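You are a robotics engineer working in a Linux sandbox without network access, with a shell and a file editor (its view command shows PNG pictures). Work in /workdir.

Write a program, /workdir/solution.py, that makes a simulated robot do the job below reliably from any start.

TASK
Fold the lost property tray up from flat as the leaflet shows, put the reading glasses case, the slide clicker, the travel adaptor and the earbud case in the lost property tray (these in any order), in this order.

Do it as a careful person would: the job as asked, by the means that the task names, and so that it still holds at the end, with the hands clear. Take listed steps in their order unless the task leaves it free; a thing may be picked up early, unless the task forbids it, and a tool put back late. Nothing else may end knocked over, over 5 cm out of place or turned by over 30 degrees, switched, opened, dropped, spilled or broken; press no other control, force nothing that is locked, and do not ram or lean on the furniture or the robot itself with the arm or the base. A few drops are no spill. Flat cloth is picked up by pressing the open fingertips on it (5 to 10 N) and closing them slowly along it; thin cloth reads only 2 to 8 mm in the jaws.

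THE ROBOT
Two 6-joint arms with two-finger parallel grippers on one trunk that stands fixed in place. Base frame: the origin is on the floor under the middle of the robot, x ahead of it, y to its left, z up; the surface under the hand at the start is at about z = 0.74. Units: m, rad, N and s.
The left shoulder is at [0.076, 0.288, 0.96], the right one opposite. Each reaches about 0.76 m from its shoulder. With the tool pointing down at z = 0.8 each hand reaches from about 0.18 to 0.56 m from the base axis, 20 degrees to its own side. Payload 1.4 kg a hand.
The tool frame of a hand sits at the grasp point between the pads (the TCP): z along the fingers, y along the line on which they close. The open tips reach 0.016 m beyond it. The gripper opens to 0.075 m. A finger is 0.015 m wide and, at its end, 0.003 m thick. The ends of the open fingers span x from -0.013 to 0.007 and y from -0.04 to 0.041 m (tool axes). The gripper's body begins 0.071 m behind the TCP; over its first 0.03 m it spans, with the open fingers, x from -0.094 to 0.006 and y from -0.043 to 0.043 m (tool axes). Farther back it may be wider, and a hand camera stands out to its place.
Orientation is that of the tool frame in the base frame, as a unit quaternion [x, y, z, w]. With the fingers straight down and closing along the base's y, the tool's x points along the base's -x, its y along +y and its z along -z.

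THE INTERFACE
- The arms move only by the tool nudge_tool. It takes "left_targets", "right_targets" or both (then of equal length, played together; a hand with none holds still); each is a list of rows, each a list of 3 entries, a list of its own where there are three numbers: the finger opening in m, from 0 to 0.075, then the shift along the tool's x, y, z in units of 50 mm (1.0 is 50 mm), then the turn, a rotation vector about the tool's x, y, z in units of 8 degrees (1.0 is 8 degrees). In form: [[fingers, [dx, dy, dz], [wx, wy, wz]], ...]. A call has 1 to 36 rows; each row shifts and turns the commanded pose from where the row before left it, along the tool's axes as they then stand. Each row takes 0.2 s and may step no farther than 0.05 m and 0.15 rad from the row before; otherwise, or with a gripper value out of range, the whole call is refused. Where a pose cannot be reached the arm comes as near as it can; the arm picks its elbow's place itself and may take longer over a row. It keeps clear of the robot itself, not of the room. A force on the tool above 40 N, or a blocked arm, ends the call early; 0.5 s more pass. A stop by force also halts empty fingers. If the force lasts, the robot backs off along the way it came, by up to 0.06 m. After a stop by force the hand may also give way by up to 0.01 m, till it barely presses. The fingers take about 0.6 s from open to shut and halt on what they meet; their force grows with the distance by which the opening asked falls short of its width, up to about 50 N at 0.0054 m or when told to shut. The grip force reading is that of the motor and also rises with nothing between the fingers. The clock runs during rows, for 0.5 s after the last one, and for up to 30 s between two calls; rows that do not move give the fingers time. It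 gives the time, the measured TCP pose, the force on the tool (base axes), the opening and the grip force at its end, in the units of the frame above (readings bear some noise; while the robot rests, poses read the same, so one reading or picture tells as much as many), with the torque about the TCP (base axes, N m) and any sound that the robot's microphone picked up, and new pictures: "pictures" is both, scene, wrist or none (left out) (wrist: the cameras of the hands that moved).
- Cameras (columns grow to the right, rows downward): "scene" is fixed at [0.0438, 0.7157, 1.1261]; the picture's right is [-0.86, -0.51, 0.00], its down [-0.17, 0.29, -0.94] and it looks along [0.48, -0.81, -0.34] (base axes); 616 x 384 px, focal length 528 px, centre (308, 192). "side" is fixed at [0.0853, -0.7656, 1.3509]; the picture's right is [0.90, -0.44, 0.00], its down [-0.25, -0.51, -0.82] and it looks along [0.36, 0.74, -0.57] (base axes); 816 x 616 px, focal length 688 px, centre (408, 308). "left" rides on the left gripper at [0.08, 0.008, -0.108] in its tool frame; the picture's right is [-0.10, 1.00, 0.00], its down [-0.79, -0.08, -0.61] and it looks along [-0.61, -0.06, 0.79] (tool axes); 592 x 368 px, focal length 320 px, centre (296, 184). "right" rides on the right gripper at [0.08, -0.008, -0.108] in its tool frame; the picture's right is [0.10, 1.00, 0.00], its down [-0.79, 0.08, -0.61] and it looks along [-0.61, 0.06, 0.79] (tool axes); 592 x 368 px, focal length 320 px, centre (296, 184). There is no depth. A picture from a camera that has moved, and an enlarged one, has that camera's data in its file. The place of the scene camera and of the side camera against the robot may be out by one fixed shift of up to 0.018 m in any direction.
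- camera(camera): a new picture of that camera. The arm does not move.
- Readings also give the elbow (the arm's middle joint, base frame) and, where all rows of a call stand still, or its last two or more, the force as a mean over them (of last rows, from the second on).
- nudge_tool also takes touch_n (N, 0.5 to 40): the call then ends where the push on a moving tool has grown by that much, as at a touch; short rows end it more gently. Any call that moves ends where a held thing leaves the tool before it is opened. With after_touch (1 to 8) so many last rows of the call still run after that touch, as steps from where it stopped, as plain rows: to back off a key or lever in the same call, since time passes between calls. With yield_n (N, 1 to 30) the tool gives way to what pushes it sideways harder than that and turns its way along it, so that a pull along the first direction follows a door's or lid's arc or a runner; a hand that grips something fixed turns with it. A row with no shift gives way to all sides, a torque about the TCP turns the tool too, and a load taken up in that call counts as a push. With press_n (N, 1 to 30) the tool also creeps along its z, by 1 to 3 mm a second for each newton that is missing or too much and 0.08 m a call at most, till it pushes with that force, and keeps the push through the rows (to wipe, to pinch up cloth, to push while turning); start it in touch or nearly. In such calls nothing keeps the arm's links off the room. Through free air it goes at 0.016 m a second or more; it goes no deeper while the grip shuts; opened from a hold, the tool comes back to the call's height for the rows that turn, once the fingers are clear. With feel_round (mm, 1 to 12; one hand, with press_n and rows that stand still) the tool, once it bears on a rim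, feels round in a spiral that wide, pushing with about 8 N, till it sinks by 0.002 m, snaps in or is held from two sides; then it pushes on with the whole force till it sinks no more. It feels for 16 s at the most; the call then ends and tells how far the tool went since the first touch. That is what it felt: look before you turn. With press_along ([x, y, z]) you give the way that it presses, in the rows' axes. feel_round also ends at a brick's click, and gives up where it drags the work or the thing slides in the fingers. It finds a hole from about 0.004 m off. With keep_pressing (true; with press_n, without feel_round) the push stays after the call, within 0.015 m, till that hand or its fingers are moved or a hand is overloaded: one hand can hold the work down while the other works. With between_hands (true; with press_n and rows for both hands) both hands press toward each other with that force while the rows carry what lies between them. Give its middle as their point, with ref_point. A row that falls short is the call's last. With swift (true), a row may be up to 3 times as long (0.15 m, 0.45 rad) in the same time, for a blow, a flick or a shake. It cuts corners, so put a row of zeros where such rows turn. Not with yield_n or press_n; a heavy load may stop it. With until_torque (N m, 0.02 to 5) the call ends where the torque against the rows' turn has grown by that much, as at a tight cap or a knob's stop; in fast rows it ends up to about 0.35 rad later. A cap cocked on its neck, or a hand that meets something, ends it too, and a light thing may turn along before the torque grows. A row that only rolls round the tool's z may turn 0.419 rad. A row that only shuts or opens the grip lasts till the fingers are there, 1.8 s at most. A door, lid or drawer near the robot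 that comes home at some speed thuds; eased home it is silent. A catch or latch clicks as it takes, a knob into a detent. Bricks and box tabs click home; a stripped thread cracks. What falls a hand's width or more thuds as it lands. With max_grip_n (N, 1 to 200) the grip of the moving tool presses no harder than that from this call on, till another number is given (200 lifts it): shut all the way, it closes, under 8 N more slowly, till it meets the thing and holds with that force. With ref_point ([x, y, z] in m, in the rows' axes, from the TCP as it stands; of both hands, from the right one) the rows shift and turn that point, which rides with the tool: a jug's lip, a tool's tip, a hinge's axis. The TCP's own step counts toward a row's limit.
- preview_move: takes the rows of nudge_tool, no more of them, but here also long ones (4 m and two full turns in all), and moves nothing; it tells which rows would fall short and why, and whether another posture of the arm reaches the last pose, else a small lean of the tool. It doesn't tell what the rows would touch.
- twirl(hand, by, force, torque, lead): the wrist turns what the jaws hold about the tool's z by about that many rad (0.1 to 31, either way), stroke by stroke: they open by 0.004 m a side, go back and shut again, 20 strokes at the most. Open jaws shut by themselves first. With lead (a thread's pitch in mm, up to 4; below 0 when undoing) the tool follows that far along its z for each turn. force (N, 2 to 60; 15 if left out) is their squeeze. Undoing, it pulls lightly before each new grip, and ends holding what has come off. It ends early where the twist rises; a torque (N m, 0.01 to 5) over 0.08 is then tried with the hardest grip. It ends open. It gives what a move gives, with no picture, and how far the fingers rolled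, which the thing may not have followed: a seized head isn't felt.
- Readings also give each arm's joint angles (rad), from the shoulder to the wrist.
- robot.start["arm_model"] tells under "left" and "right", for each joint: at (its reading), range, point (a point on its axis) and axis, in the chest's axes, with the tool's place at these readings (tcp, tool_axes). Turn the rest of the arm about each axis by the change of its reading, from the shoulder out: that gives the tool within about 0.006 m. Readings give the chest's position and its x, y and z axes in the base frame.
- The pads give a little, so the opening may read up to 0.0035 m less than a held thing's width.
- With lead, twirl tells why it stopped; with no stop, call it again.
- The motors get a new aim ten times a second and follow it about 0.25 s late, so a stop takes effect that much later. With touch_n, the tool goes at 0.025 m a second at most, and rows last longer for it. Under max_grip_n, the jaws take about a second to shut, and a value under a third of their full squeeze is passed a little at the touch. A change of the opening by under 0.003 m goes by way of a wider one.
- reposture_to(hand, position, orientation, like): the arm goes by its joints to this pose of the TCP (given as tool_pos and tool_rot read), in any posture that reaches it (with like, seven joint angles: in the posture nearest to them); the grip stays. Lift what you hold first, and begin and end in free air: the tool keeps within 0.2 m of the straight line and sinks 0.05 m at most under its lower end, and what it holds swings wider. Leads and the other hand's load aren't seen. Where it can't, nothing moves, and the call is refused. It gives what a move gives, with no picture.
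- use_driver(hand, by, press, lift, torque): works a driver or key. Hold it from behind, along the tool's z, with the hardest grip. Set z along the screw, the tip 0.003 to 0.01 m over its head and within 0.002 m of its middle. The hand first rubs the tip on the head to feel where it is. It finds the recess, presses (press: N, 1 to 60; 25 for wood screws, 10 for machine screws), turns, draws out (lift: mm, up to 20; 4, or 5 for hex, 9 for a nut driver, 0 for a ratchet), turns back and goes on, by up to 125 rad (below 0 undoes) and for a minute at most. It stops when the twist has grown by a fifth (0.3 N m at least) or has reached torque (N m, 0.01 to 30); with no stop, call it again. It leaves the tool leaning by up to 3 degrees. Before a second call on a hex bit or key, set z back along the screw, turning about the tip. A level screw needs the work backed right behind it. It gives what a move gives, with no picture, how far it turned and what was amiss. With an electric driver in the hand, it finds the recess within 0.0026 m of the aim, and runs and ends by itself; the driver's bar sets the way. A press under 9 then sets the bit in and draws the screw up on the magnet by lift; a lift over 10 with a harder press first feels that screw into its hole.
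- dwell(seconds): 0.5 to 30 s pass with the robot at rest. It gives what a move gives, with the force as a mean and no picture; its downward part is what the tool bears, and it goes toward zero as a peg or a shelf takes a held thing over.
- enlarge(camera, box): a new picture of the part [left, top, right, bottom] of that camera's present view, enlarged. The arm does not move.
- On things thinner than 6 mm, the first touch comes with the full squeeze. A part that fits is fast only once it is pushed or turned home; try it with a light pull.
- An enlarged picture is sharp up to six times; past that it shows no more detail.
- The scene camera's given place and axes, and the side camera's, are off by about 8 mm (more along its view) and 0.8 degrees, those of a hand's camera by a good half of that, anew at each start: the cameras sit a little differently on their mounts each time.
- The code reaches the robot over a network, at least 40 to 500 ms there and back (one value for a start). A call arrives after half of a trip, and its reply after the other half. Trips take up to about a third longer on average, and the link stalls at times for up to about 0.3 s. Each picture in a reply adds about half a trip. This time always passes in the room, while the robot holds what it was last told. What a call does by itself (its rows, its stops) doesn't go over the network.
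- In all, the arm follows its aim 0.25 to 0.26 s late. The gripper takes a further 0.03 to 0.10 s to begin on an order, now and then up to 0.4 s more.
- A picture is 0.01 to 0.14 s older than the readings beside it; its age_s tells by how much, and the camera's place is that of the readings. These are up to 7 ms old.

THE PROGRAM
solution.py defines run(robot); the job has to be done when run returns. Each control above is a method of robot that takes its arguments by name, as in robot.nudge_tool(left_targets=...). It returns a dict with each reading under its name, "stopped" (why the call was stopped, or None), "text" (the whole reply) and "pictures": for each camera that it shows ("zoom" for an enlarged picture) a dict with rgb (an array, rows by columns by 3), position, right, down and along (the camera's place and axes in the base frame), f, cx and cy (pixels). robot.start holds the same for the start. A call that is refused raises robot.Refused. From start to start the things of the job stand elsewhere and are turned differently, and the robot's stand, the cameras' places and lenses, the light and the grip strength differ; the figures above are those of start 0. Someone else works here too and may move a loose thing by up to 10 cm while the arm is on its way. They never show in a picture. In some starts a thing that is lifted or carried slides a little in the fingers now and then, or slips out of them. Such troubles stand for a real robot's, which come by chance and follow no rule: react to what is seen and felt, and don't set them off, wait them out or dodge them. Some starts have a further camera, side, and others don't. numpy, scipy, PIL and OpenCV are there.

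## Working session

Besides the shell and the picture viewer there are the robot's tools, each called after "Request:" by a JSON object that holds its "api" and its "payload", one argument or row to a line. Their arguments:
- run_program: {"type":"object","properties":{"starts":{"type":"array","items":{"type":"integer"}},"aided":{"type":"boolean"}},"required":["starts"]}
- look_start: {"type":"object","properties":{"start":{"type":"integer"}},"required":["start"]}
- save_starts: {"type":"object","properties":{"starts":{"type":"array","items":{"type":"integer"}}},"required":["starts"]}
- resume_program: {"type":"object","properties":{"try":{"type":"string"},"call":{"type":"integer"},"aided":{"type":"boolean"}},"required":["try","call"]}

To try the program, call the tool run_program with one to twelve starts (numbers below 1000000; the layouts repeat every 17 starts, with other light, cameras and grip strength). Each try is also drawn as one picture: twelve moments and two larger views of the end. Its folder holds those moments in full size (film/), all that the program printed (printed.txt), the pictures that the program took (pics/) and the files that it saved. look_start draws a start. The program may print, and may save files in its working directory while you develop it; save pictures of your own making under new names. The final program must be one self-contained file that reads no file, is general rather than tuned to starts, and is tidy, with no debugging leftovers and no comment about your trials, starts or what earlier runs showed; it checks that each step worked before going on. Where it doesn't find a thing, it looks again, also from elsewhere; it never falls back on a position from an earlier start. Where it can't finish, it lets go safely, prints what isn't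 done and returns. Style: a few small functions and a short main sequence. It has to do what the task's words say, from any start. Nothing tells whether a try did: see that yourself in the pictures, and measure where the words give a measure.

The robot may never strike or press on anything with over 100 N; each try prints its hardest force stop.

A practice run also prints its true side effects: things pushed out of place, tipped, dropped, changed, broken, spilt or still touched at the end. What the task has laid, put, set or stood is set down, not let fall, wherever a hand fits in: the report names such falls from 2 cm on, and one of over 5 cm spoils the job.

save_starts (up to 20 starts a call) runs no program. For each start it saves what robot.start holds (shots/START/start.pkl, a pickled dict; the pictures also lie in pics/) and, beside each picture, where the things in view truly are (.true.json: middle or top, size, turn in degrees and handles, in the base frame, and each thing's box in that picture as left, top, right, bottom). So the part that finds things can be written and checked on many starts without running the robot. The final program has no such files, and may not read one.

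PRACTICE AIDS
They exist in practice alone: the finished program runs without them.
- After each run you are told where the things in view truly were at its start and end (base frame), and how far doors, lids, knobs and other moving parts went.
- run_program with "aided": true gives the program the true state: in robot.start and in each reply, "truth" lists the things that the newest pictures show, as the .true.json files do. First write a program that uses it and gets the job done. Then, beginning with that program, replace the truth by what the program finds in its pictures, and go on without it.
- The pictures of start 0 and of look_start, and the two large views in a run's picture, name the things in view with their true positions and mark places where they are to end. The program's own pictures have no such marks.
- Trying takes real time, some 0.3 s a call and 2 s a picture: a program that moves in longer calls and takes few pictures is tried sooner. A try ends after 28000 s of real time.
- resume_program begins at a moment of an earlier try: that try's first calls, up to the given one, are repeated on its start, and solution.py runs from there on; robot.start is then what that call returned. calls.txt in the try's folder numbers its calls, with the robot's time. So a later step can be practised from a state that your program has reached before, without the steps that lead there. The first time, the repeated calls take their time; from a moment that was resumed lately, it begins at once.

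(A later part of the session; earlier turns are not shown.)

```bash
cd /workdir/final; cat c_fold.py
```

```text
# ---------------------------------------------------------------- holding and sliding the tray

class Holder:
    """One hand's shut fingertips, pressed on the tray to keep it in place."""

    def __init__(self, rig, arm, spot, force, axes=None):
        self.rig, self.arm = rig, arm
        axes = tool_axes(0, 12, -27 * arm.side) if axes is None else axes
        self.load = rig.at((*spot, 0), axes, None, push=-force * UP).load
        rig.swing(arm, rig.at((*spot, 0.1), axes, 0.002), max_grip_n=200)
        rig.go(arm, rig.at((*spot, 0.018), axes, None))
        rig.go(arm, rig.at((*spot, 0.004), axes, None, push=-3 * UP), step=0.005)
        self.press()

    def press(self):
        """Takes the push up again if a stop has ended it."""
        if self.arm.load[2] > self.load[2] + 1:
            self.rig.go(self.arm, Way(*self.arm.true(), None, self.load))

    def leave(self):
        self.rig.go(self.arm, Way(*self.arm.true()))
        self.rig.rise(self.arm, 0.1)
        self.rig.home()


def dragging(rig, arm, spot, push=0):
    """The shut fingertips on a point of the tray, leant away from the shoulder as far as the reach asks."""
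    point = rig.world(*spot)
    outward = (point - arm.pivots[1])[:2]
    lean = np.clip(200 * (norm(outward) - 0.38), 0, 35) * outward / norm(outward)
    axes = tool_axes(-15 * arm.side, lean[0], lean[1] - 8 * arm.side)
    return Way(point - axes @ TIP, axes, 0.004, np.r_[-push * UP, 0, 0, 0])


def follow(rig, ways, biases, tolerance):
    """To the ways, pushing more or less till the hands are there."""
    for _ in range(8):
        before = {arm: arm.true()[0] for arm in ways}
        rig.go_all({arm: [way._replace(load=way.load + biases[arm])] for arm, way in ways.items()}, step=0.015)
        if all([arm.lean_into(biases[arm], way.point, before[arm], tolerance, 10) for arm, way in ways.items()]):
            return


def drag(rig, target):
    """Slides the tray to a pose under the fingertips of both hands."""
    start, x = rig.pose.copy(), np.clip(0.44 - rig.pose[0], -0.04, 0)
    spots = {arm: (x, arm.side * (0.07 if rig.folds.get(('outer', arm.side), 0) > 30 else 0.205)) for arm in rig.arms}
    rig.swing_all({arm: dragging(rig, arm, (*spot, 0.1)) for arm, spot in spots.items()}, max_grip_n=200)
    rig.go_all({arm: [dragging(rig, arm, (*spot, 0.022))] for arm, spot in spots.items()})
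    rig.go_all({arm: [dragging(rig, arm, (*spot, 0.003), 9)] for arm, spot in spots.items()}, step=0.004)
    spots, biases = {arm: rig.tip(arm) for arm in rig.arms}, {arm: np.zeros(6) for arm in rig.arms}
    n = int(np.ceil(max(norm((target - start)[:2]) / 0.025, abs(target[2] - start[2]) / 8)))
    for i in range(1, n + 1):
        rig.pose = start + (target - start) * i / n
        follow(rig, {arm: dragging(rig, arm, spot, 9) for arm, spot in spots.items()}, biases,
               0.005 if i == n else 0.012)
    rig.go_all({arm: [Way(*arm.true())] for arm in rig.arms})
    rig.go_all({arm: [Way(arm.goal[0] + 0.09 * UP, arm.goal[1])] for arm in rig.arms})
    rig.home()


def work_pose(rig, x):
    return np.array([x, np.clip(rig.pose[1], -0.04, 0.04), 0])


def centre(rig, arm, x, slack):
    """Brings the tray square before the robot, x ahead of it."""
    for _ in range(4):
        target = work_pose(rig, x)
        if (np.abs(target - rig.pose) < [slack, 0.02, 5]).all():
            return
        rig.home(arm)
        drag(rig, target)
        observe(rig, [overview(rig, arm)])
    if abs(x - rig.pose[0]) > slack + 0.01:
        raise Failed('the tray does not slide into place')


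class Flap:
    """One hand at a crease while the other holds the tray down.

    A stance is (u, z, lean, gap, inward, down, moment): the outer fingertip u mm outside the crease and z mm
    up, the fingers leant inward and gap mm apart, pushing with so many N and N m.
    """

    def __init__(self, holder, arm, hinge, out, pitch=0):
        self.holder, self.rig, self.arm, self.pitch = holder, holder.rig, arm, pitch
        self.hinge, self.out = np.array([*hinge, 0.0]), np.array([*out, 0.0])
        self.yaw, self.edge = (-90 * arm.side, 0.005) if out[0] else (0, 0)
        self.outer = np.sign(tool_axes(self.yaw)[:, 1] @ self.out)
        self.bias, self.level = np.zeros(6), 1.5

    def way(self, u, z, lean, gap, inward=0, down=0, moment=0):
        way = self.rig.at(self.hinge + (u * self.out + (z + self.level) * UP) / 1000,
                          tool_axes(self.yaw, *-lean * self.out[:2]) @ rot_y(-self.pitch), gap / 1000,
                          TIP + [self.edge, self.outer * gap / 2000, 0],
                          -inward * self.out - down * UP, moment * np.cross(self.out, UP))
        return way._replace(load=way.load + self.bias)

    def tip(self):
        tip = 1000 * (self.rig.tip(self.arm, TIP + [self.edge, self.outer * self.arm.width / 2, 0]) - self.hinge)
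        return tip @ self.out, tip[2] - self.level

    def go(self, *stances, **options):
        self.holder.press()
        return self.rig.go(self.arm, *[self.way(*stance) for stance in stances], **options)

    def follow(self, *stances, tolerance=0.004, tries=2, limit=4):
        """Through the stances, pushing more or less till the hand is at each."""
        for stance in stances:
            for _ in range(tries):
                before = self.arm.true()[0]
                self.go(stance, step=0.015)
                if self.arm.lean_into(self.bias, self.way(*stance).point, before, tolerance, limit):
                    break

    def catch_edge(self, u, margin, push, lean, gap):
        """Feels for the table outside a flat edge u mm out, and slides in against it; False if it is missed."""
        outside = u + margin
        self.rig.swing(self.arm, self.way(outside + 2, 60, lean, gap), max_grip_n=200)
        self.go((outside + 1, 12, lean, gap))
        self.go((outside, 0, lean, gap, 0, 3), (outside, 0, lean, gap, 0, 9), step=0.004)
        if abs(self.tip()[1]) > 14:
            return False
        self.level += self.tip()[1]
        pushes = zip(push + np.array([0, 0, 1, 1, 1, 0]), (8, 8, 7, 5, 5, 3))
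        self.go(*[(u, 0, lean, gap, inward, down) for inward, down in pushes], step=0.01, hold=1)
        return self.tip()[0] > u - 15

    def withdraw(self, least_u=0):
        self.bias[:] = 0
        (u, z), gap = self.tip(), 1000 * max(self.arm.gap, self.arm.width + 0.006)
        self.go((u, z + 20, 0, min(gap, 75)), (max(u, least_u), max(z + 50, 125), 0, min(gap, 75)), max_grip_n=200)


def arc(radius, angle, lean, gap, along, across):
    """The stance on a circle round the crease, pushing toward the crease and along the circle."""
    return (radius * cos(angle), radius * sin(angle), lean, gap,
            along * cos(angle) + across * sin(angle), along * sin(angle) - across * cos(angle))


# ---------------------------------------------------------------- the long walls

def lever(rig, a):
    """Lifts the blank by one long wall's edge while the other wall is held flat, which starts both creases."""
    arm, rest = rig.arm_at(a * rig.pose[1]), rig.folds.get(('wall', a), 0)
    other, radius = rig.other(arm), 1000 * (2 * FLOOR_X + WALL * cos(rest))
    holder = Holder(rig, other, (-0.094 * a, 0.02 * other.side), 17,
                    tool_axes(-90 * other.side, 3 * a) @ rot_y(-22 if a > 0 else -32))
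    flap = Flap(holder, arm, (-FLOOR_X * a, 0.03 * arm.side), (a, 0), 28 if a > 0 else 20)

    def lifted(angle, along, across):
        return arc(radius - 1 - angle / 10, angle, 4, 65, along, across)

    if rest < 5:
        held, top = flap.catch_edge(radius, 10, 5.5, 4, 65), 42
    else:
        rig.swing(arm, flap.way(radius + 14, 60, 4, 65))
        flap.go((radius + 14, 18, 4, 65))
        flap.go((radius + 12, 2, 4, 65, 0, 3), step=0.005)
        held, top = flap.go((radius, 2, 4, 65, 4.5, 3), hold=2), 50
    for angles, hold in (((5, 10, 16), 0), ((24, 31), 0), ((37, top), 4)):
        stances = [lifted(k, min(4.5 + k / 7, 7.7), 0.5 + 0.03 * k) for k in angles]
        held = held and flap.go(*stances, step=0.014, hold=hold) and np.hypot(*flap.tip()) > radius - 32
    angle = np.degrees(np.arctan2(*flap.tip()[::-1]))
    if angle > 26:
        flap.go(*[lifted(k, 2, 0) for k in (44, 34, 26) if k < angle], arc(radius + 22, 20, 4, 65, 0, 0))
    else:
        flap.withdraw(170)
    holder.leave()


def lever_x(rig):
    return max(0.4, rig.bounds[0] + 0.121)


def start_wall(rig, arm, a, enough):
    """Levers a long wall up till its edge can be gripped."""
    for attempt in range(6):
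        centre(rig, arm, lever_x(rig), 0.009)
        lever(rig, -a)
        near, far = rig.folds.get(NEAR, 0), rig.folds.get(FAR, 0)
        look(rig, arm, (NEAR, FAR), [(near, far), (near, 16) if a > 0 else (14, far)])
        if rig.folds['wall', a] > enough - attempt:
            return
    raise Failed('a long wall does not lift')


class WallGrip:
    """One hand across a long wall, with the inner fingertip in the crease and the outer one at the edge."""

    def __init__(self, rig, arm, a):
        self.rig, self.arm, self.a = rig, arm, a
        self.hinge, self.out = np.array([a * FLOOR_X, 0.095 * arm.side, 0]), np.array([a, 0.0, 0.0])
        self.yaw, self.pitch = -90 * arm.side, rot_y(-15 if a > 0 else -25)
        self.inner = -np.sign(tool_axes(self.yaw)[:, 1] @ self.out)
        self.anchor()

    def finger(self, gap):
        return TIP + [0.005, self.inner * gap / 2, 0]

    def way(self, inset, z, roll, gap, down=0, moment=0):
        return self.rig.at(self.hinge - inset * self.out + z * UP, tool_axes(self.yaw, roll * self.a) @ self.pitch,
                           gap, self.finger(gap), -down * UP, moment * np.cross(self.out, UP))

    def roll(self):
        return np.degrees(np.arcsin((self.arm.true()[1] @ self.pitch.T)[:, 2] @ rot_z(self.rig.pose[2]) @ self.out))

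    def anchor(self):
        point, self.axes = self.arm.true()
        self.pivot = point + self.axes @ self.finger(self.arm.width)

    def lean(self, roll, gap, down, at=0, inward=0, width=None, axes=None):
        """Rolled about the inner fingertip where it now stands, pressing on a point `at` outside it."""
        out = rot_z(self.rig.pose[2]) @ self.out
        axes = rot(np.cross(out, UP) * np.radians(roll)) @ (self.axes if axes is None else axes)
        finger, force = axes @ self.finger(self.arm.width if width is None else width), -inward * out - down * UP
        return Way(self.pivot - finger, axes, gap, np.r_[force, np.cross(finger + at * out, force)])

    def go(self, *ways, **options):
        done = self.rig.go(self.arm, *ways, **options)
        self.anchor()
        return done


def wall_angle(grip):
    """Looks at the wall from afar and, unless it stands up already, from where the hand will come down."""
    rig, arm, wall = grip.rig, grip.arm, ('wall', grip.a)
    wide = overview(rig, arm, grip.hinge[0] / 2)
    observe(rig, [wide], [wall], [(15,), (30,), (50,), (75,)])
    close = grip.way(0.016, 0.03 + WALL * sin(max(rig.folds[wall], 0)), 0, OPEN)
    if rig.folds[wall] <= 73 and arm.solve(close) is not None:
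        rig.swing(arm, grip.way(0.03, 0.08, 6, OPEN))
        observe(rig, [wide, rig.photo(arm, close)], [wall], [(rig.folds[wall],)], 0.12)
    return rig.folds[wall]


def seize_wall(grip, angle):
    """Sets one fingertip into the crease and shuts the other pad on the wall's free edge."""
    rig, arm, stops = grip.rig, grip.arm, grip.rig.stops
    span, z = WALL * cos(angle) + 0.001, 0.018 + WALL * sin(max(angle, 0))
    gap = min(OPEN, span + 0.018)
    rig.swing(arm, grip.way(0.008, z + 0.05, 5, gap), max_grip_n=200)
    grip.go(grip.way(0.008, z, 0, gap), hold=1)
    rig.settle(arm)
    grip.go(grip.way(0.008, 0.008, 0, gap))
    grip.go(grip.way(0.008, 0.004, 0, gap, 8), step=0.01)
    grip.go(grip.lean(0, gap, 19, 0.003))
    if rig.stops > stops:
        return False
    gaps = np.linspace(gap, span - 0.0048, int((gap - span + 0.0048) / 0.0033) + 1)[1:]
    grip.go(*[grip.lean(0, k, 19, 0.003, width=k) for k in gaps], hold=2, max_grip_n=10)
    grip.go(grip.lean(0, 0, 19), hold=2, max_grip_n=11)
    return rig.stops == stops and (angle > 20 or arm.width > span - 0.007)


def roll_wall(grip, top, narrowest):
    """Rolls the hand about its inner fingertip, which carries the wall's edge up."""
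    upright = grip.axes
    for start in range(0, top, 15):
        rolls = np.unique(np.minimum(start + np.arange(2.5, 16, 2.5), top))
        ways = [grip.lean(k, 0, 19 - min(k / 4, 9), -0.005 - 0.0002 * k, 1, axes=upright) for k in rolls]
        squeeze = min(10 + rolls[-1] / 5, 15 + rolls[-1] / 100)
        if not grip.go(*ways, turn=0.08, hold=1, max_grip_n=squeeze) or grip.arm.width < narrowest:
            return


def release_wall(grip):
    roll = max(grip.roll(), 0)
    grip.go(grip.lean(-0.3 * roll, OPEN, min(12, -grip.arm.load[2]), width=0.07), turn=0.13, hold=1, max_grip_n=200)
    grip.go(grip.lean(-0.4 * roll, OPEN, 3))
    grip.rig.rise(grip.arm, 0.06, OPEN)


def pinch_wall(grip):
    """Shuts the fingers till the wall lies flat between them."""
    for _ in range(5):
        if 0.007 < grip.arm.width < 0.045:
            grip.go(grip.lean(0, 0, 12, -0.005, width=grip.arm.width - 0.006), hold=2, max_grip_n=26)
    return 0.001 < grip.arm.width < 0.01


def overfold_wall(grip, top):
    """Folds the pinched wall far past upright and holds it there, since the card springs back."""
    upright, roll = grip.way(0, 0, 0, 0).axes, grip.roll()
    while 20 < top and roll < top:
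        roll = min(roll + 16, top)
        if not grip.go(grip.lean(roll, 0, 12, -0.042 - 0.00035 * roll, axes=upright), turn=0.07, max_grip_n=200):
            top, roll = roll - 8, roll - 16
    grip.rig.robot.dwell(seconds=15 if grip.a > 0 else 30)
    grip.go(grip.lean(10, 0, 8, -0.02, axes=upright), grip.lean(-10, 0, 4, axes=upright))
    grip.go(grip.way(0.02, 0.012, -5, 0.05), hold=2, max_grip_n=200)
    grip.rig.rise(grip.arm, 0.06)


def raise_wall(rig, arm, a):
    grip, x = WallGrip(rig, arm, a), 0.39 if a > 0 else max(0.41, rig.bounds[0] + 0.118)
    for _ in range(10):
        centre(rig, arm, x, 0.013)
        angle = wall_angle(grip)
        if angle > 73:
            return
        top = next((k for k in range(62 if a > 0 else 48, 30, -2)
                    if arm.solve(grip.way(0, 0.003, k, 0, 14, 0.7)) is not None), 30)
        held = seize_wall(grip, angle)
        if held:
            roll_wall(grip, top, 0.044 if angle < 17 else 0.02)
        if held and angle > 27 and pinch_wall(grip):
            overfold_wall(grip, top)
        else:
            release_wall(grip)
    raise Failed('a long wall does not stay up')


def raise_long_walls(rig):
    arm = rig.arm_at(rig.pose[1])
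    start_wall(rig, arm, -1, 8.5)
    start_wall(rig, arm, 1, 10)
    raise_wall(rig, arm, 1)
    raise_wall(rig, arm, -1)
    rig.home(arm)


# ---------------------------------------------------------------- the ears

def end_x(rig):
    return max(0.405, rig.bounds[0] + 0.1)


def fold_ear(rig, arm, ear):
    """Pinches an ear and swings it in, well past square; False if the fingers did not get it."""
    a, side, start, wall = ear[1], arm.side, rig.folds.get(ear, 0), max(rig.folds['wall', ear[1]], 50)
    splay, last = 0.038 * cos(wall) / sin(wall), start + 8

    def way(angle, gap, z=0.03, out=0):
        return rig.at((a * (FLOOR_X + out - 0.055 * sin(angle)), side * (0.12 + 0.055 * cos(angle)), z),
                      tool_axes(side * np.clip(a * (angle - 90), -100, 78)), gap)

    rig.swing(arm, way(start, 0.05, 0.12, splay))
    done = (rig.go(arm, way(start, 0.05, out=splay), hold=1) and rig.go(arm, way(last, 0, out=splay / 2), hold=4)
            and 0.001 < arm.width < 0.007)
    if done:
        done = rig.go(arm, *[way(angle, 0) for angle in np.linspace(last, 152, 9)[1:]], turn=0.13)
        rig.go(arm, *[way(angle, 0) for angle in (130, 110, 88)], turn=0.13)
        last, rig.folds[ear] = 88, 75
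    rig.go(arm, way(last, 0.03, out=splay / 2), hold=1)
    rig.go(arm, way(last, 0.03, 0.11))
    return done


def fold_ear_pair(rig, arm):
    ears, other = [('ear', a, arm.side) for a in (-1, 1)], rig.other(arm)
    for angles in ((0,), (0, 40, 75), (75,), (0,), (0, 40, 75)):
        look(rig, arm, ears, [(angle,) * len(ears) for angle in angles])
        centre(rig, arm, end_x(rig), 0.025)
        stops, holder = rig.stops, Holder(rig, other, (0, 0.045 * other.side), 13)
        while ears and rig.stops == stops and fold_ear(rig, arm, ears[0]):
            ears.pop(0)
        holder.leave()
        if not ears:
            return
    raise Failed('an ear does not fold in')


def fold_ears(rig):
    for arm in rig.arms:
        fold_ear_pair(rig, arm)


# ---------------------------------------------------------------- the end walls

def tip_onto_end(rig, arm):
    """Tips the tray by its near wall onto the end flap, so that the flap's edge stays a little off the table."""
    def way(z, gap):
        return rig.at((-0.079, arm.side * (0.083 + z / 7), z), tool_axes(-90 * arm.side) @ rot_y(-8), gap)

    rig.swing(arm, way(0.09, 0.045), max_grip_n=200)
    if rig.go(arm, way(0.018, 0.045), hold=1) and rig.go(arm, way(0.018, 0), hold=4) and 0.001 < arm.width < 0.007:
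        (point, axes), pivot = arm.true(), rig.world(0, arm.side * FLOOR_Y, 0)
        hinge = rot_z(rig.pose[2]) @ [-arm.side, 0, 0]
        for angles, hold in (((0, 8, 16, 22), 2), ((12, 6, 3, 1, 0), 1)):
            rig.go(arm, *[Way(pivot + rot(hinge * np.radians(k)) @ (point - pivot), rot(hinge * np.radians(k)) @ axes,
                              0, min(k, 15) * np.r_[-0.55 * UP, 0.035 * hinge]) for k in angles], turn=0.06, hold=hold)
    rig.go(arm, Way(*arm.true(), 0.03), hold=2)
    rig.rise(arm, 0.08)
    rig.folds['outer', arm.side] = 4


def buckle_end(flap):
    """Lifts the end by its edge and folds it back at the wall's top; False if the edge gets away."""
    if not flap.catch_edge(109.7, 16.3, 6, 10, 60):
        return False
    flap.hinge += flap.out * (flap.tip()[0] - 114.5) / 1000
    for stances, least in (((arc(113, 9, 10, 60, 6.5, 1), arc(112, 16, 10, 60, 6.5, 0.5)), 100),
                           ((arc(108, 22, 10, 60, 6.5, 0), arc(101, 27, 8, 60, 6.5, -0.5)), 86)):
        if not flap.go(*stances, step=0.01) or np.hypot(*flap.tip()) < least:
            return False
    flap.go((66, 50, 4, 60, 3, 2), step=0.01)
    flap.go((48, 52, 6, 60, 3, 3), step=0.01)
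    flap.go((35, 43, 10, 60, 2, 4), step=0.01, hold=3)
    flap.go((50, 56, 8, 60), (66, 58, 8, 60), (100, 52, 25, 50), (94, 20, 42, 36))
    return True


def raise_end(flap):
    """Wedges a fingertip under the end wall and stands it up against the ears."""
    flap.go((72, 3, 42, 36), (69, 0, 42, 36, 0, 6), step=0.01)
    flap.go((57, 0, 42, 36, 5, 4), (57, 0, 42, 36, 6, 2), step=0.01, hold=1)
    flap.go(arc(58, 10, 42, 36, 6, 2), arc(57, 22, 42, 44, 5, 3), step=0.01)
    flap.go(arc(55, 34, 40, 54, 3, 3), arc(53, 48, 34, 60, 0, 3), step=0.012)
    flap.follow(arc(52, 68, 22, 60, 0, 2.5), (6, 50, 6, 62, 2.5), tolerance=0.003, limit=1.5)
    flap.bias[:] = 0
    flap.go((30, 62, 4, 62), (62, 75, 4, 70), (70, 122, 4, 70))


def roll_inner_wall(flap):
    """Pushes the inner wall over the ears and down with the inner finger; False if that does not reach the floor."""
    def inner(u, z, inward=0, down=0, gap=54):
        return u + gap, z, 0, gap, inward, down, down * gap / 1000

    flap.pitch = 10
    flap.go(inner(70, 118), inner(70, 82), inner(30, 82))
    flap.go(inner(-4, 80, 0.7, 0.7), inner(-27, 65, 0.5, 2), step=0.015)
    flap.follow(inner(-37, 49, 0, 4, 46), tolerance=0.003, limit=2)
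    flap.follow(inner(-36, 35, 0, 5, 41), inner(-34, 18, 0, 5, 38), limit=3)
    flap.go(inner(-33, 3, 0, 5, 37), hold=2, step=0.01)
    return flap.tip()[1] < 14


def squeeze_end(flap):
    """Shuts the fingers on the end's two walls; False if they do not lie together."""
    for _ in range(2):
        gaps = [gap for gap in (32, 27, 22) if gap < 1000 * flap.arm.width] + [18]
        if flap.go(*[(3, 3, 0, gap, 0, 3, 0.25) for gap in gaps], hold=1):
            break
    for _ in range(2):
        if flap.go((3, 3, 0, 0, 0, 3, 0.1), hold=5):
            break
    flap.bias[:] = 0
    return 0.006 < flap.arm.width < 0.012


def seat_tabs(flap, clicks):
    """Pinches the end and draws it down till both tabs have clicked, then presses its top flat."""
    rig, middle = flap.rig, flap.tip()[0] - 500 * flap.arm.width
    for z, squeeze in ((28, 24), (22, 7), (14, 14), (30, 10), (20, 19), (26, 7), (16, 10), (34, 14)):
        if rig.clicks >= clicks + 2:
            break
        flap.go((middle + 9, 6, 0, 18), hold=2, max_grip_n=200)
        flap.follow((middle + 9, z, 0, 18))
        flap.go((middle, z, 0, 0), hold=7, max_grip_n=squeeze)
        for down in (14, 19, 23, 27):
            if rig.clicks < clicks + 2:
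                flap.go((middle, z - 5, 0, 0, 0, down), hold=2, step=0.004)
        flap.go((middle, z - 5, 0, 0, 0, 3))
        flap.bias[:] = 0
        flap.go((middle + 9, z - 5, 0, 18), hold=2, max_grip_n=200)
    if rig.clicks < clicks + 2:
        return False
    flap.go((middle + 9, 8, 0, 18), hold=2)
    flap.go((middle + 9, 70, 0, 18))
    flap.go((middle - 1, 66, 0, 1), hold=2)
    flap.follow((middle - 1, 62, 0, 1), tolerance=0.002, tries=4)
    flap.go((middle - 1, 55, 0, 1, 0, 3), step=0.005, hold=1)
    flap.go((middle - 1, 52, 0, 1, 0, 22), step=0.005, hold=2)
    flap.go((middle - 1, 60, 0, 1))
    return True


def lock_end(flap):
    clicks = flap.rig.clicks
    for _ in range(3):
        flap.rig.recover(flap.arm)
        locked = roll_inner_wall(flap) and squeeze_end(flap) and seat_tabs(flap, clicks)
        flap.withdraw()
        if locked:
            return
    raise Failed('the tabs of an end wall do not click')


def fold_end(rig, arm):
    creases, other = [(part, arm.side) for part in ('outer', 'top', 'inner')], rig.other(arm)
    for attempt in range(5):
        if attempt == 2:
            clear_way(rig)
        look(rig, arm, creases[:1], [(0,), (8,)])
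        centre(rig, arm, end_x(rig), 0.025)
        tip_onto_end(rig, arm)
        holder = Holder(rig, other, (0, 0.045 * other.side), 16)
        flap = Flap(holder, arm, (0, FLOOR_Y * arm.side), (0, arm.side))
        if buckle_end(flap):
            raise_end(flap)
            lock_end(flap)
            rig.folds.update(zip(creases, (90, 88, 92)))
            return holder.leave()
        flap.withdraw()
        holder.leave()
    raise Failed('an end wall does not lift')


def fold_ends(rig):
    for arm in rig.arms:
        fold_end(rig, arm)
```

Request:
{"api": "run_program", "payload": {
  "starts": [68,70,73,76,77,78,80,81,82,83,71,79],
  "aided": true
}}

```text
start 68: the program ran to its end; ended at 948 s after 523 calls; force stops 0; side effects: none; picture: runs/109_start68/film.png
truly, at the start (base frame, m): lost property tray middle [0.438, -0.128, 0.741], turned 80.0 degrees; reading glasses case middle [0.513, 0.19, 0.756], turned 59.0 degrees; lost property tray inside top [0.435, -0.127, 0.743], turned 80.0 degrees; slide clicker middle [0.685, -0.329, 0.75], turned -48.0 degrees; travel adaptor middle [0.379, -0.402, 0.759], turned -49.0 degrees; earbud case middle [0.32, 0.279, 0.752], turned -13.0 degrees; lost property tray right back ear middle [0.366, 0.042, 0.741], turned to 0.0 degrees (shut 90.0, open 0.0); lost property tray left back ear middle [0.311, -0.262, 0.741], turned to 0.0 degrees (shut 90.0, open 0.0); lost property tray back wall middle [0.337, -0.11, 0.741], turned to 0.0 degrees (shut 90.0, open 0.0); lost property tray left outer wall middle [0.412, -0.276, 0.741], turned to 0.0 degrees (shut 90.0, open 0.0); lost property tray left wall top middle [0.406, -0.305, 0.741], turned to 0.0 degrees (shut 90.0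, open 0.0); lost property tray left inner wall middle [0.401, -0.334, 0.741], turned to 0.0 degrees (shut 90.0, open 0.0); lost property tray right outer wall middle [0.465, 0.019, 0.741], turned to 0.0 degrees (shut 90.0, open 0.0); lost property tray right wall top middle [0.471, 0.049, 0.741], turned to 0.0 degrees (shut 90.0, open 0.0); lost property tray right inner wall middle [0.476, 0.078, 0.741], turned to 0.0 degrees (shut 90.0, open 0.0); lost property tray left front ear middle [0.511, -0.298, 0.741], turned to 0.0 degrees (shut 90.0, open 0.0)
truly, at the end (base frame, m): lost property tray middle [0.402, -0.031, 0.741], turned 93.0 degrees; reading glasses case middle [0.365, 0.006, 0.759], turned 5.0 degrees; lost property tray inside top [0.398, -0.031, 0.743], turned 93.0 degrees; slide clicker middle [0.445, -0.075, 0.753], turned 5.0 degrees; travel adaptor middle [0.381, -0.103, 0.762], turned 3.0 degrees; earbud case middle [0.43, 0.035, 0.755], turned -88.0 degrees; lost property tray left back ear middle [0.365, -0.154, 0.769], turned to 89.6 degrees (shut 90.0, open 0.0); lost property tray left wall top middle [0.409, -0.151, 0.794], turned to 92.4 degrees (shut 90.0, open 0.0); lost property tray left outer wall middle [0.409, -0.154, 0.768], turned to 89.5 degrees (shut 90.0, open 0.0); lost property tray left inner wall middle [0.409, -0.147, 0.768], turned to 86.8 degrees (shut 90.0, open 0.0); lost property tray right wall top middle [0.395, 0.089, 0.795], turned to 86.3 degrees (shut 90.0, open 0.0); lost property tray right back ear middle [0.351, 0.086, 0.769], turned to 89.6 degrees (shut 90.0, open 0.0); lost property tray left front ear middle [0.453, -0.148, 0.769], turned to 89.6 degrees (shut 90.0, open 0.0); lost property tray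 right outer wall middle [0.395, 0.092, 0.768], turned to 89.4 degrees (shut 90.0, open 0.0); lost property tray right inner wall middle [0.395, 0.085, 0.769], turned to 92.9 degrees (shut 90.0, open 0.0); lost property tray back wall middle [0.324, -0.036, 0.768], turned to 86.2 degrees (shut 90.0, open 0.0)
truly, parts that move: lost property tray right back ear turns from 90 (shut) to 0 (open) degrees: 0 at the start, -4.2 to 151.9 on the way, 89.6 at the end; lost property tray left back ear turns from 90 (shut) to 0 (open) degrees: 0 at the start, -4.2 to 152.5 on the way, 89.6 at the end; lost property tray back wall turns from 90 (shut) to 0 (open) degrees: 0 at the start, 0 to 136.6 on the way, 86.2 at the end; lost property tray left outer wall turns from 90 (shut) to 0 (open) degrees: 0 at the start, 0 to 90.5 on the way, 89.5 at the end; lost property tray left wall top turns from 90 (shut) to 0 (open) degrees: 0 at the start, -0.2 to 106.5 on the way, 92.4 at the end; lost property tray left inner wall turns from 90 (shut) to 0 (open) degrees: 0 at the start, 0 to 110.3 on the way, 86.8 at the end; lost property tray right outer wall turns from 90 (shut) to 0 (open) degrees: 0 at the start, -0.2 to 91.2 on the way, 89.4 at the end; lost property tray right wall top turns from 90 (shut) to 0 (open) degrees: 0 at the start, -0.2 to 101 on the way, 86.3 at the end
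The tray is folded and the four things are in it.

start 70: the program ran to its end; ended at 1159 s after 514 calls; force stops 2, the hardest at 40 N; side effects: none; picture: runs/109_start70/film.png
truly, at the start (base frame, m): lost property tray middle [0.323, 0.027, 0.741], turned -112.0 degrees; reading glasses case middle [0.381, 0.398, 0.756], turned -54.0 degrees; lost property tray inside top [0.327, 0.025, 0.743], turned -112.0 degrees; slide clicker middle [0.534, -0.228, 0.75], turned -57.0 degrees; travel adaptor middle [0.406, -0.377, 0.759], turned 124.0 degrees; earbud case middle [0.244, 0.233, 0.752], turned -131.0 degrees; lost property tray left outer wall middle [0.379, 0.166, 0.741], turned to 0.0 degrees (shut 90.0, open 0.0); lost property tray left wall top middle [0.39, 0.194, 0.741], turned to 0.0 degrees (shut 90.0, open 0.0); lost property tray left front ear middle [0.286, 0.208, 0.741], turned to 0.0 degrees (shut 90.0, open 0.0); lost property tray left inner wall middle [0.401, 0.221, 0.741], turned to 0.0 degrees (shut 90.0, open 0.0); lost property tray right outer wall middle [0.268, -0.113, 0.741], turned to 0.0 degrees (shut 90.0, open 0.0); lost property tray right wall top middle [0.257, -0.141, 0.741], turned to 0.0 degrees (shut 90.0, open 0.0); lost property tray right back ear middle [0.361, -0.155, 0.741], turned to 0.0 degrees (shut 90.0, open 0.0); lost property tray right inner wall middle [0.246, -0.168, 0.741], turned to 0.0 degrees (shut 90.0, open 0.0); lost property tray left back ear middle [0.475, 0.132, 0.741], turned to 0.0 degrees (shut 90.0, open 0.0); lost property tray back wall middle [0.419, -0.012, 0.741], turned to 0.0 degrees (shut 90.0, open 0.0)
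truly, at the end (base frame, m): lost property tray middle [0.395, 0.021, 0.741], turned -91.0 degrees; reading glasses case middle [0.359, 0.062, 0.759], turned 178.0 degrees; lost property tray inside top [0.399, 0.021, 0.743], turned -91.0 degrees; slide clicker middle [0.435, -0.027, 0.753], turned -2.0 degrees; travel adaptor middle [0.367, -0.053, 0.762], turned 179.0 degrees; earbud case middle [0.425, 0.073, 0.755], turned 89.0 degrees; lost property tray left front ear middle [0.353, 0.142, 0.769], turned to 89.6 degrees (shut 90.0, open 0.0); lost property tray left wall top middle [0.397, 0.142, 0.795], turned to 88.7 degrees (shut 90.0, open 0.0); lost property tray left outer wall middle [0.397, 0.145, 0.768], turned to 89.4 degrees (shut 90.0, open 0.0); lost property tray left inner wall middle [0.397, 0.138, 0.769], turned to 90.5 degrees (shut 90.0, open 0.0); lost property tray right front ear middle [0.349, -0.098, 0.769], turned to 89.6 degrees (shut 90.0, open 0.0); lost property tray right wall top middle [0.394, -0.099, 0.795], turned to 85.2 degrees (shut 90.0, open 0.0); lost property tray left back ear middle [0.441, 0.141, 0.768], turned to 89.6 degrees (shut 90.0, open 0.0); lost property tray right outer wall middle [0.393, -0.102, 0.768], turned to 89.5 degrees (shut 90.0, open 0.0); lost property tray right inner wall middle [0.394, -0.095, 0.769], turned to 94.0 degrees (shut 90.0, open 0.0); lost property tray right back ear middle [0.437, -0.099, 0.768], turned to 89.6 degrees (shut 90.0, open 0.0)
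truly, parts that move: lost property tray left outer wall turns from 90 (shut) to 0 (open) degrees: 0 at the start, 0 to 90.3 on the way, 89.4 at the end; lost property tray left wall top turns from 90 (shut) to 0 (open) degrees: 0 at the start, -0.2 to 102.2 on the way, 88.7 at the end; lost property tray left front ear turns from 90 (shut) to 0 (open) degrees: 0 at the start, -1.4 to 151.6 on the way, 89.6 at the end; lost property tray left inner wall turns from 90 (shut) to 0 (open) degrees: 0 at the start, 0 to 111.9 on the way, 90.5 at the end; lost property tray right outer wall turns from 90 (shut) to 0 (open) degrees: 0 at the start, -0.1 to 90.5 on the way, 89.5 at the end; lost property tray right wall top turns from 90 (shut) to 0 (open) degrees: 0 at the start, -0.2 to 99.8 on the way, 85.2 at the end; lost property tray right back ear turns from 90 (shut) to 0 (open) degrees: 0 at the start, -22.4 to 150.5 on the way, 89.6 at the end; lost property tray right inner wall turns from 90 (shut) to 0 (open) degrees: 0 at the start, 0 to 110.6 on the way, 94 at the end
The tray is folded and the four things are in it.

start 73: the program ran to its end; ended at 135 s after 62 calls; force stops 0; side effects: lost clicker was dropped, not set down; slide clicker was let fall 6 cm into its place; picture: runs/109_start73/film.png
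truly, at the start (base frame, m): lost property tray middle [0.52, -0.026, 0.741], turned -111.0 degrees; reading glasses case middle [0.489, 0.335, 0.756], turned -113.0 degrees; lost property tray inside top [0.524, -0.028, 0.743], turned -111.0 degrees; slide clicker middle [0.529, -0.332, 0.75], turned 32.0 degrees; travel adaptor middle [0.383, -0.288, 0.759], turned -9.0 degrees; earbud case middle [0.363, 0.217, 0.752], turned -16.0 degrees; lost property tray right front ear middle [0.37, -0.135, 0.741], turned to 0.0 degrees (shut 90.0, open 0.0); lost property tray right inner wall middle [0.447, -0.222, 0.741], turned to 0.0 degrees (shut 90.0, open 0.0); lost property tray right wall top middle [0.457, -0.195, 0.741], turned to 0.0 degrees (shut 90.0, open 0.0); lost property tray right outer wall middle [0.467, -0.167, 0.741], turned to 0.0 degrees (shut 90.0, open 0.0); lost property tray front wall middle [0.423, 0.01, 0.741], turned to 0.0 degrees (shut 90.0, open 0.0); lost property tray left front ear middle [0.479, 0.154, 0.741], turned to 0.0 degrees (shut 90.0, open 0.0); lost property tray right back ear middle [0.561, -0.206, 0.741], turned to 0.0 degrees (shut 90.0, open 0.0); lost property tray left outer wall middle [0.573, 0.114, 0.741], turned to 0.0 degrees (shut 90.0, open 0.0); lost property tray back wall middle [0.617, -0.062, 0.741], turned to 0.0 degrees (shut 90.0, open 0.0); lost property tray left wall top middle [0.583, 0.142, 0.741], turned to 0.0 degrees (shut 90.0, open 0.0)
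truly, at the end (base frame, m): lost property tray middle [0.52, -0.026, 0.741], turned -111.0 degrees; reading glasses case middle [0.489, 0.335, 0.756], turned -113.0 degrees; lost property tray inside top [0.524, -0.028, 0.743], turned -111.0 degrees; slide clicker middle [0.537, -0.319, 0.75], turned 30.0 degrees; travel adaptor middle [0.383, -0.288, 0.759], turned -9.0 degrees; earbud case middle [0.363, 0.217, 0.752], turned -16.0 degrees; lost property tray right front ear middle [0.37, -0.135, 0.741], turned to 0.0 degrees (shut 90.0, open 0.0); lost property tray right inner wall middle [0.447, -0.222, 0.741], turned to 0.0 degrees (shut 90.0, open 0.0); lost property tray right wall top middle [0.457, -0.195, 0.741], turned to 0.0 degrees (shut 90.0, open 0.0); lost property tray right outer wall middle [0.467, -0.167, 0.741], turned to 0.0 degrees (shut 90.0, open 0.0); lost property tray left front ear middle [0.479, 0.154, 0.741], turned to 0.0 degrees (shut 90.0, open 0.0); lost property tray right back ear middle [0.561, -0.206, 0.741], turned to 0.0 degrees (shut 90.0, open 0.0); lost property tray front wall middle [0.423, 0.01, 0.741], turned to 0.0 degrees (shut 90.0, open 0.0); lost property tray left inner wall middle [0.593, 0.17, 0.741], turned to 0.0 degrees (shut 90.0, open 0.0); lost property tray left wall top middle [0.583, 0.142, 0.741], turned to 0.0 degrees (shut 90.0, open 0.0); lost property tray left outer wall middle [0.573, 0.114, 0.741], turned to 0.0 degrees (shut 90.0, open 0.0)
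truly, parts that move: lost property tray right front ear turns from 90 (shut) to 0 (open) degrees: 0 at the start, 0 to 0 on the way, 0 at the end; lost property tray right inner wall turns from 90 (shut) to 0 (open) degrees: 0 at the start, 0 to 0 on the way, 0 at the end; lost property tray right wall top turns from 90 (shut) to 0 (open) degrees: 0 at the start, 0 to 0 on the way, 0 at the end; lost property tray right outer wall turns from 90 (shut) to 0 (open) degrees: 0 at the start, 0 to 0 on the way, 0 at the end; lost property tray front wall turns from 90 (shut) to 0 (open) degrees: 0 at the start, 0 to 0 on the way, 0 at the end; lost property tray left front ear turns from 90 (shut) to 0 (open) degrees: 0 at the start, 0 to 0 on the way, 0 at the end; lost property tray right back ear turns from 90 (shut) to 0 (open) degrees: 0 at the start, 0 to 0 on the way, 0 at the end; lost property tray left outer wall turns from 90 (shut) to 0 (open) degrees: 0 at the start, 0 to 0 on the way, 0 at the end
Stopped: the slide clicker cannot be set down. Not done: make room for the folding; fold the long walls up; fold the ears in; fold the end walls up and lock them; put the things in the tray

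start 76: the program ran to its end; ended at 1030 s after 483 calls; force stops 0; side effects: none; picture: runs/109_start76/film.png
truly, at the start (base frame, m): lost property tray middle [0.408, -0.037, 0.741], turned 73.0 degrees; reading glasses case middle [0.442, 0.473, 0.756], turned -33.0 degrees; lost property tray inside top [0.404, -0.036, 0.743], turned 73.0 degrees; slide clicker middle [0.551, -0.238, 0.75], turned -83.0 degrees; travel adaptor middle [0.299, -0.332, 0.759], turned -121.0 degrees; earbud case middle [0.323, 0.353, 0.752], turned 34.0 degrees; lost property tray right back ear middle [0.356, 0.141, 0.741], turned to 0.0 degrees (shut 90.0, open 0.0); lost property tray left back ear middle [0.265, -0.154, 0.741], turned to 0.0 degrees (shut 90.0, open 0.0); lost property tray left outer wall middle [0.364, -0.18, 0.741], turned to 0.0 degrees (shut 90.0, open 0.0); lost property tray left wall top middle [0.355, -0.209, 0.741], turned to 0.0 degrees (shut 90.0, open 0.0); lost property tray back wall middle [0.309, -0.007, 0.741], turned to 0.0 degrees (shut 90.0, open 0.0); lost property tray right outer wall middle [0.452, 0.107, 0.741], turned to 0.0 degrees (shut 90.0, open 0.0); lost property tray left inner wall middle [0.346, -0.237, 0.741], turned to 0.0 degrees (shut 90.0, open 0.0); lost property tray right wall top middle [0.46, 0.135, 0.741], turned to 0.0 degrees (shut 90.0, open 0.0); lost property tray right inner wall middle [0.469, 0.163, 0.741], turned to 0.0 degrees (shut 90.0, open 0.0); lost property tray left front ear middle [0.46, -0.214, 0.741], turned to 0.0 degrees (shut 90.0, open 0.0)
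truly, at the end (base frame, m): lost property tray middle [0.405, -0.032, 0.741], turned 90.0 degrees; reading glasses case middle [0.365, 0.011, 0.759], turned -179.0 degrees; lost property tray inside top [0.401, -0.032, 0.743], turned 90.0 degrees; slide clicker middle [0.445, -0.082, 0.753], turned 0.0 degrees; travel adaptor middle [0.378, -0.103, 0.762], turned 0.0 degrees; earbud case middle [0.433, 0.03, 0.755], turned -90.0 degrees; lost property tray left back ear middle [0.361, -0.153, 0.769], turned to 89.6 degrees (shut 90.0, open 0.0); lost property tray left wall top middle [0.405, -0.153, 0.794], turned to 92.9 degrees (shut 90.0, open 0.0); lost property tray left outer wall middle [0.405, -0.156, 0.768], turned to 89.4 degrees (shut 90.0, open 0.0); lost property tray left inner wall middle [0.405, -0.149, 0.768], turned to 86.4 degrees (shut 90.0, open 0.0); lost property tray right back ear middle [0.36, 0.088, 0.769], turned to 89.6 degrees (shut 90.0, open 0.0); lost property tray right wall top middle [0.404, 0.088, 0.795], turned to 87.5 degrees (shut 90.0, open 0.0); lost property tray left front ear middle [0.449, -0.152, 0.769], turned to 89.6 degrees (shut 90.0, open 0.0); lost property tray right outer wall middle [0.404, 0.091, 0.768], turned to 89.4 degrees (shut 90.0, open 0.0); lost property tray right inner wall middle [0.404, 0.084, 0.769], turned to 91.7 degrees (shut 90.0, open 0.0); lost property tray right front ear middle [0.448, 0.088, 0.769], turned to 89.6 degrees (shut 90.0, open 0.0)
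truly, parts that move: lost property tray right back ear turns from 90 (shut) to 0 (open) degrees: 0 at the start, -4.5 to 151.5 on the way, 89.6 at the end; lost property tray left back ear turns from 90 (shut) to 0 (open) degrees: 0 at the start, -4.5 to 151.2 on the way, 89.6 at the end; lost property tray left outer wall turns from 90 (shut) to 0 (open) degrees: 0 at the start, 0 to 90.4 on the way, 89.4 at the end; lost property tray left wall top turns from 90 (shut) to 0 (open) degrees: 0 at the start, -0.2 to 105.1 on the way, 92.9 at the end; lost property tray back wall turns from 90 (shut) to 0 (open) degrees: 0 at the start, 0 to 136.8 on the way, 85.7 at the end; lost property tray right outer wall turns from 90 (shut) to 0 (open) degrees: 0 at the start, 0 to 90 on the way, 89.4 at the end; lost property tray left inner wall turns from 90 (shut) to 0 (open) degrees: 0 at the start, 0 to 107.8 on the way, 86.4 at the end; lost property tray right wall top turns from 90 (shut) to 0 (open) degrees: 0 at the start, -0.2 to 104.5 on the way, 87.5 at the end
The tray is folded and the four things are in it.

start 77: the program ran to its end; ended at 889 s after 457 calls; force stops 0; side effects: none; picture: runs/109_start77/film.png
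truly, at the start (base frame, m): lost property tray middle [0.34, 0.124, 0.741], turned 105.0 degrees; reading glasses case middle [0.372, 0.541, 0.756], turned -35.0 degrees; lost property tray inside top [0.336, 0.123, 0.743], turned 105.0 degrees; slide clicker middle [0.344, -0.373, 0.75], turned 92.0 degrees; travel adaptor middle [0.503, -0.25, 0.759], turned 161.0 degrees; earbud case middle [0.251, 0.458, 0.752], turned 92.0 degrees; lost property tray right outer wall middle [0.301, 0.269, 0.741], turned to 0.0 degrees (shut 90.0, open 0.0); lost property tray right wall top middle [0.293, 0.298, 0.741], turned to 0.0 degrees (shut 90.0, open 0.0); lost property tray right front ear middle [0.398, 0.299, 0.741], turned to 0.0 degrees (shut 90.0, open 0.0); lost property tray right inner wall middle [0.286, 0.326, 0.741], turned to 0.0 degrees (shut 90.0, open 0.0); lost property tray front wall middle [0.439, 0.151, 0.741], turned to 0.0 degrees (shut 90.0, open 0.0); lost property tray right back ear middle [0.201, 0.246, 0.741], turned to 0.0 degrees (shut 90.0, open 0.0); lost property tray back wall middle [0.24, 0.097, 0.741], turned to 0.0 degrees (shut 90.0, open 0.0); lost property tray left outer wall middle [0.379, -0.021, 0.741], turned to 0.0 degrees (shut 90.0, open 0.0); lost property tray left front ear middle [0.478, 0.001, 0.741], turned to 0.0 degrees (shut 90.0, open 0.0); lost property tray left wall top middle [0.387, -0.05, 0.741], turned to 0.0 degrees (shut 90.0, open 0.0)
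truly, at the end (base frame, m): lost property tray middle [0.404, 0.047, 0.741], turned 97.0 degrees; reading glasses case middle [0.367, 0.081, 0.759], turned -174.0 degrees; lost property tray inside top [0.4, 0.047, 0.743], turned 97.0 degrees; slide clicker middle [0.448, 0.008, 0.753], turned -175.0 degrees; travel adaptor middle [0.395, -0.022, 0.762], turned -173.0 degrees; earbud case middle [0.433, 0.109, 0.755], turned -83.0 degrees; lost property tray right wall top middle [0.389, 0.166, 0.795], turned to 86.3 degrees (shut 90.0, open 0.0); lost property tray right back ear middle [0.348, 0.161, 0.767], turned to 89.6 degrees (shut 90.0, open 0.0); lost property tray right outer wall middle [0.389, 0.17, 0.768], turned to 89.5 degrees (shut 90.0, open 0.0); lost property tray right inner wall middle [0.39, 0.163, 0.769], turned to 92.9 degrees (shut 90.0, open 0.0); lost property tray right front ear middle [0.433, 0.172, 0.769], turned to 89.6 degrees (shut 90.0, open 0.0); lost property tray left wall top middle [0.419, -0.072, 0.794], turned to 93.1 degrees (shut 90.0, open 0.0); lost property tray left outer wall middle [0.42, -0.075, 0.768], turned to 89.5 degrees (shut 90.0, open 0.0); lost property tray back wall middle [0.329, 0.038, 0.768], turned to 90.5 degrees (shut 90.0, open 0.0); lost property tray left inner wall middle [0.419, -0.068, 0.768], turned to 86.1 degrees (shut 90.0, open 0.0); lost property tray left front ear middle [0.463, -0.066, 0.769], turned to 89.6 degrees (shut 90.0, open 0.0)
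truly, parts that move: lost property tray right outer wall turns from 90 (shut) to 0 (open) degrees: 0 at the start, 0 to 90.3 on the way, 89.5 at the end; lost property tray right wall top turns from 90 (shut) to 0 (open) degrees: 0 at the start, -0.2 to 106.3 on the way, 86.3 at the end; lost property tray right front ear turns from 90 (shut) to 0 (open) degrees: 0 at the start, -23.3 to 151.2 on the way, 89.6 at the end; lost property tray right inner wall turns from 90 (shut) to 0 (open) degrees: 0 at the start, -0.1 to 112.4 on the way, 92.9 at the end; lost property tray front wall turns from 90 (shut) to 0 (open) degrees: 0 at the start, 0 to 144.6 on the way, 86.2 at the end; lost property tray right back ear turns from 90 (shut) to 0 (open) degrees: 0 at the start, -3.6 to 151.5 on the way, 89.6 at the end; lost property tray back wall turns from 90 (shut) to 0 (open) degrees: 0 at the start, 0 to 136.3 on the way, 90.5 at the end; lost property tray left outer wall turns from 90 (shut) to 0 (open) degrees: 0 at the start, 0 to 90.6 on the way, 89.5 at the end
The tray is folded and the four things are in it.

start 78: the program ran to its end; ended at 875 s after 444 calls; force stops 1, the hardest at 40 N; side effects: none; picture: runs/109_start78/film.png
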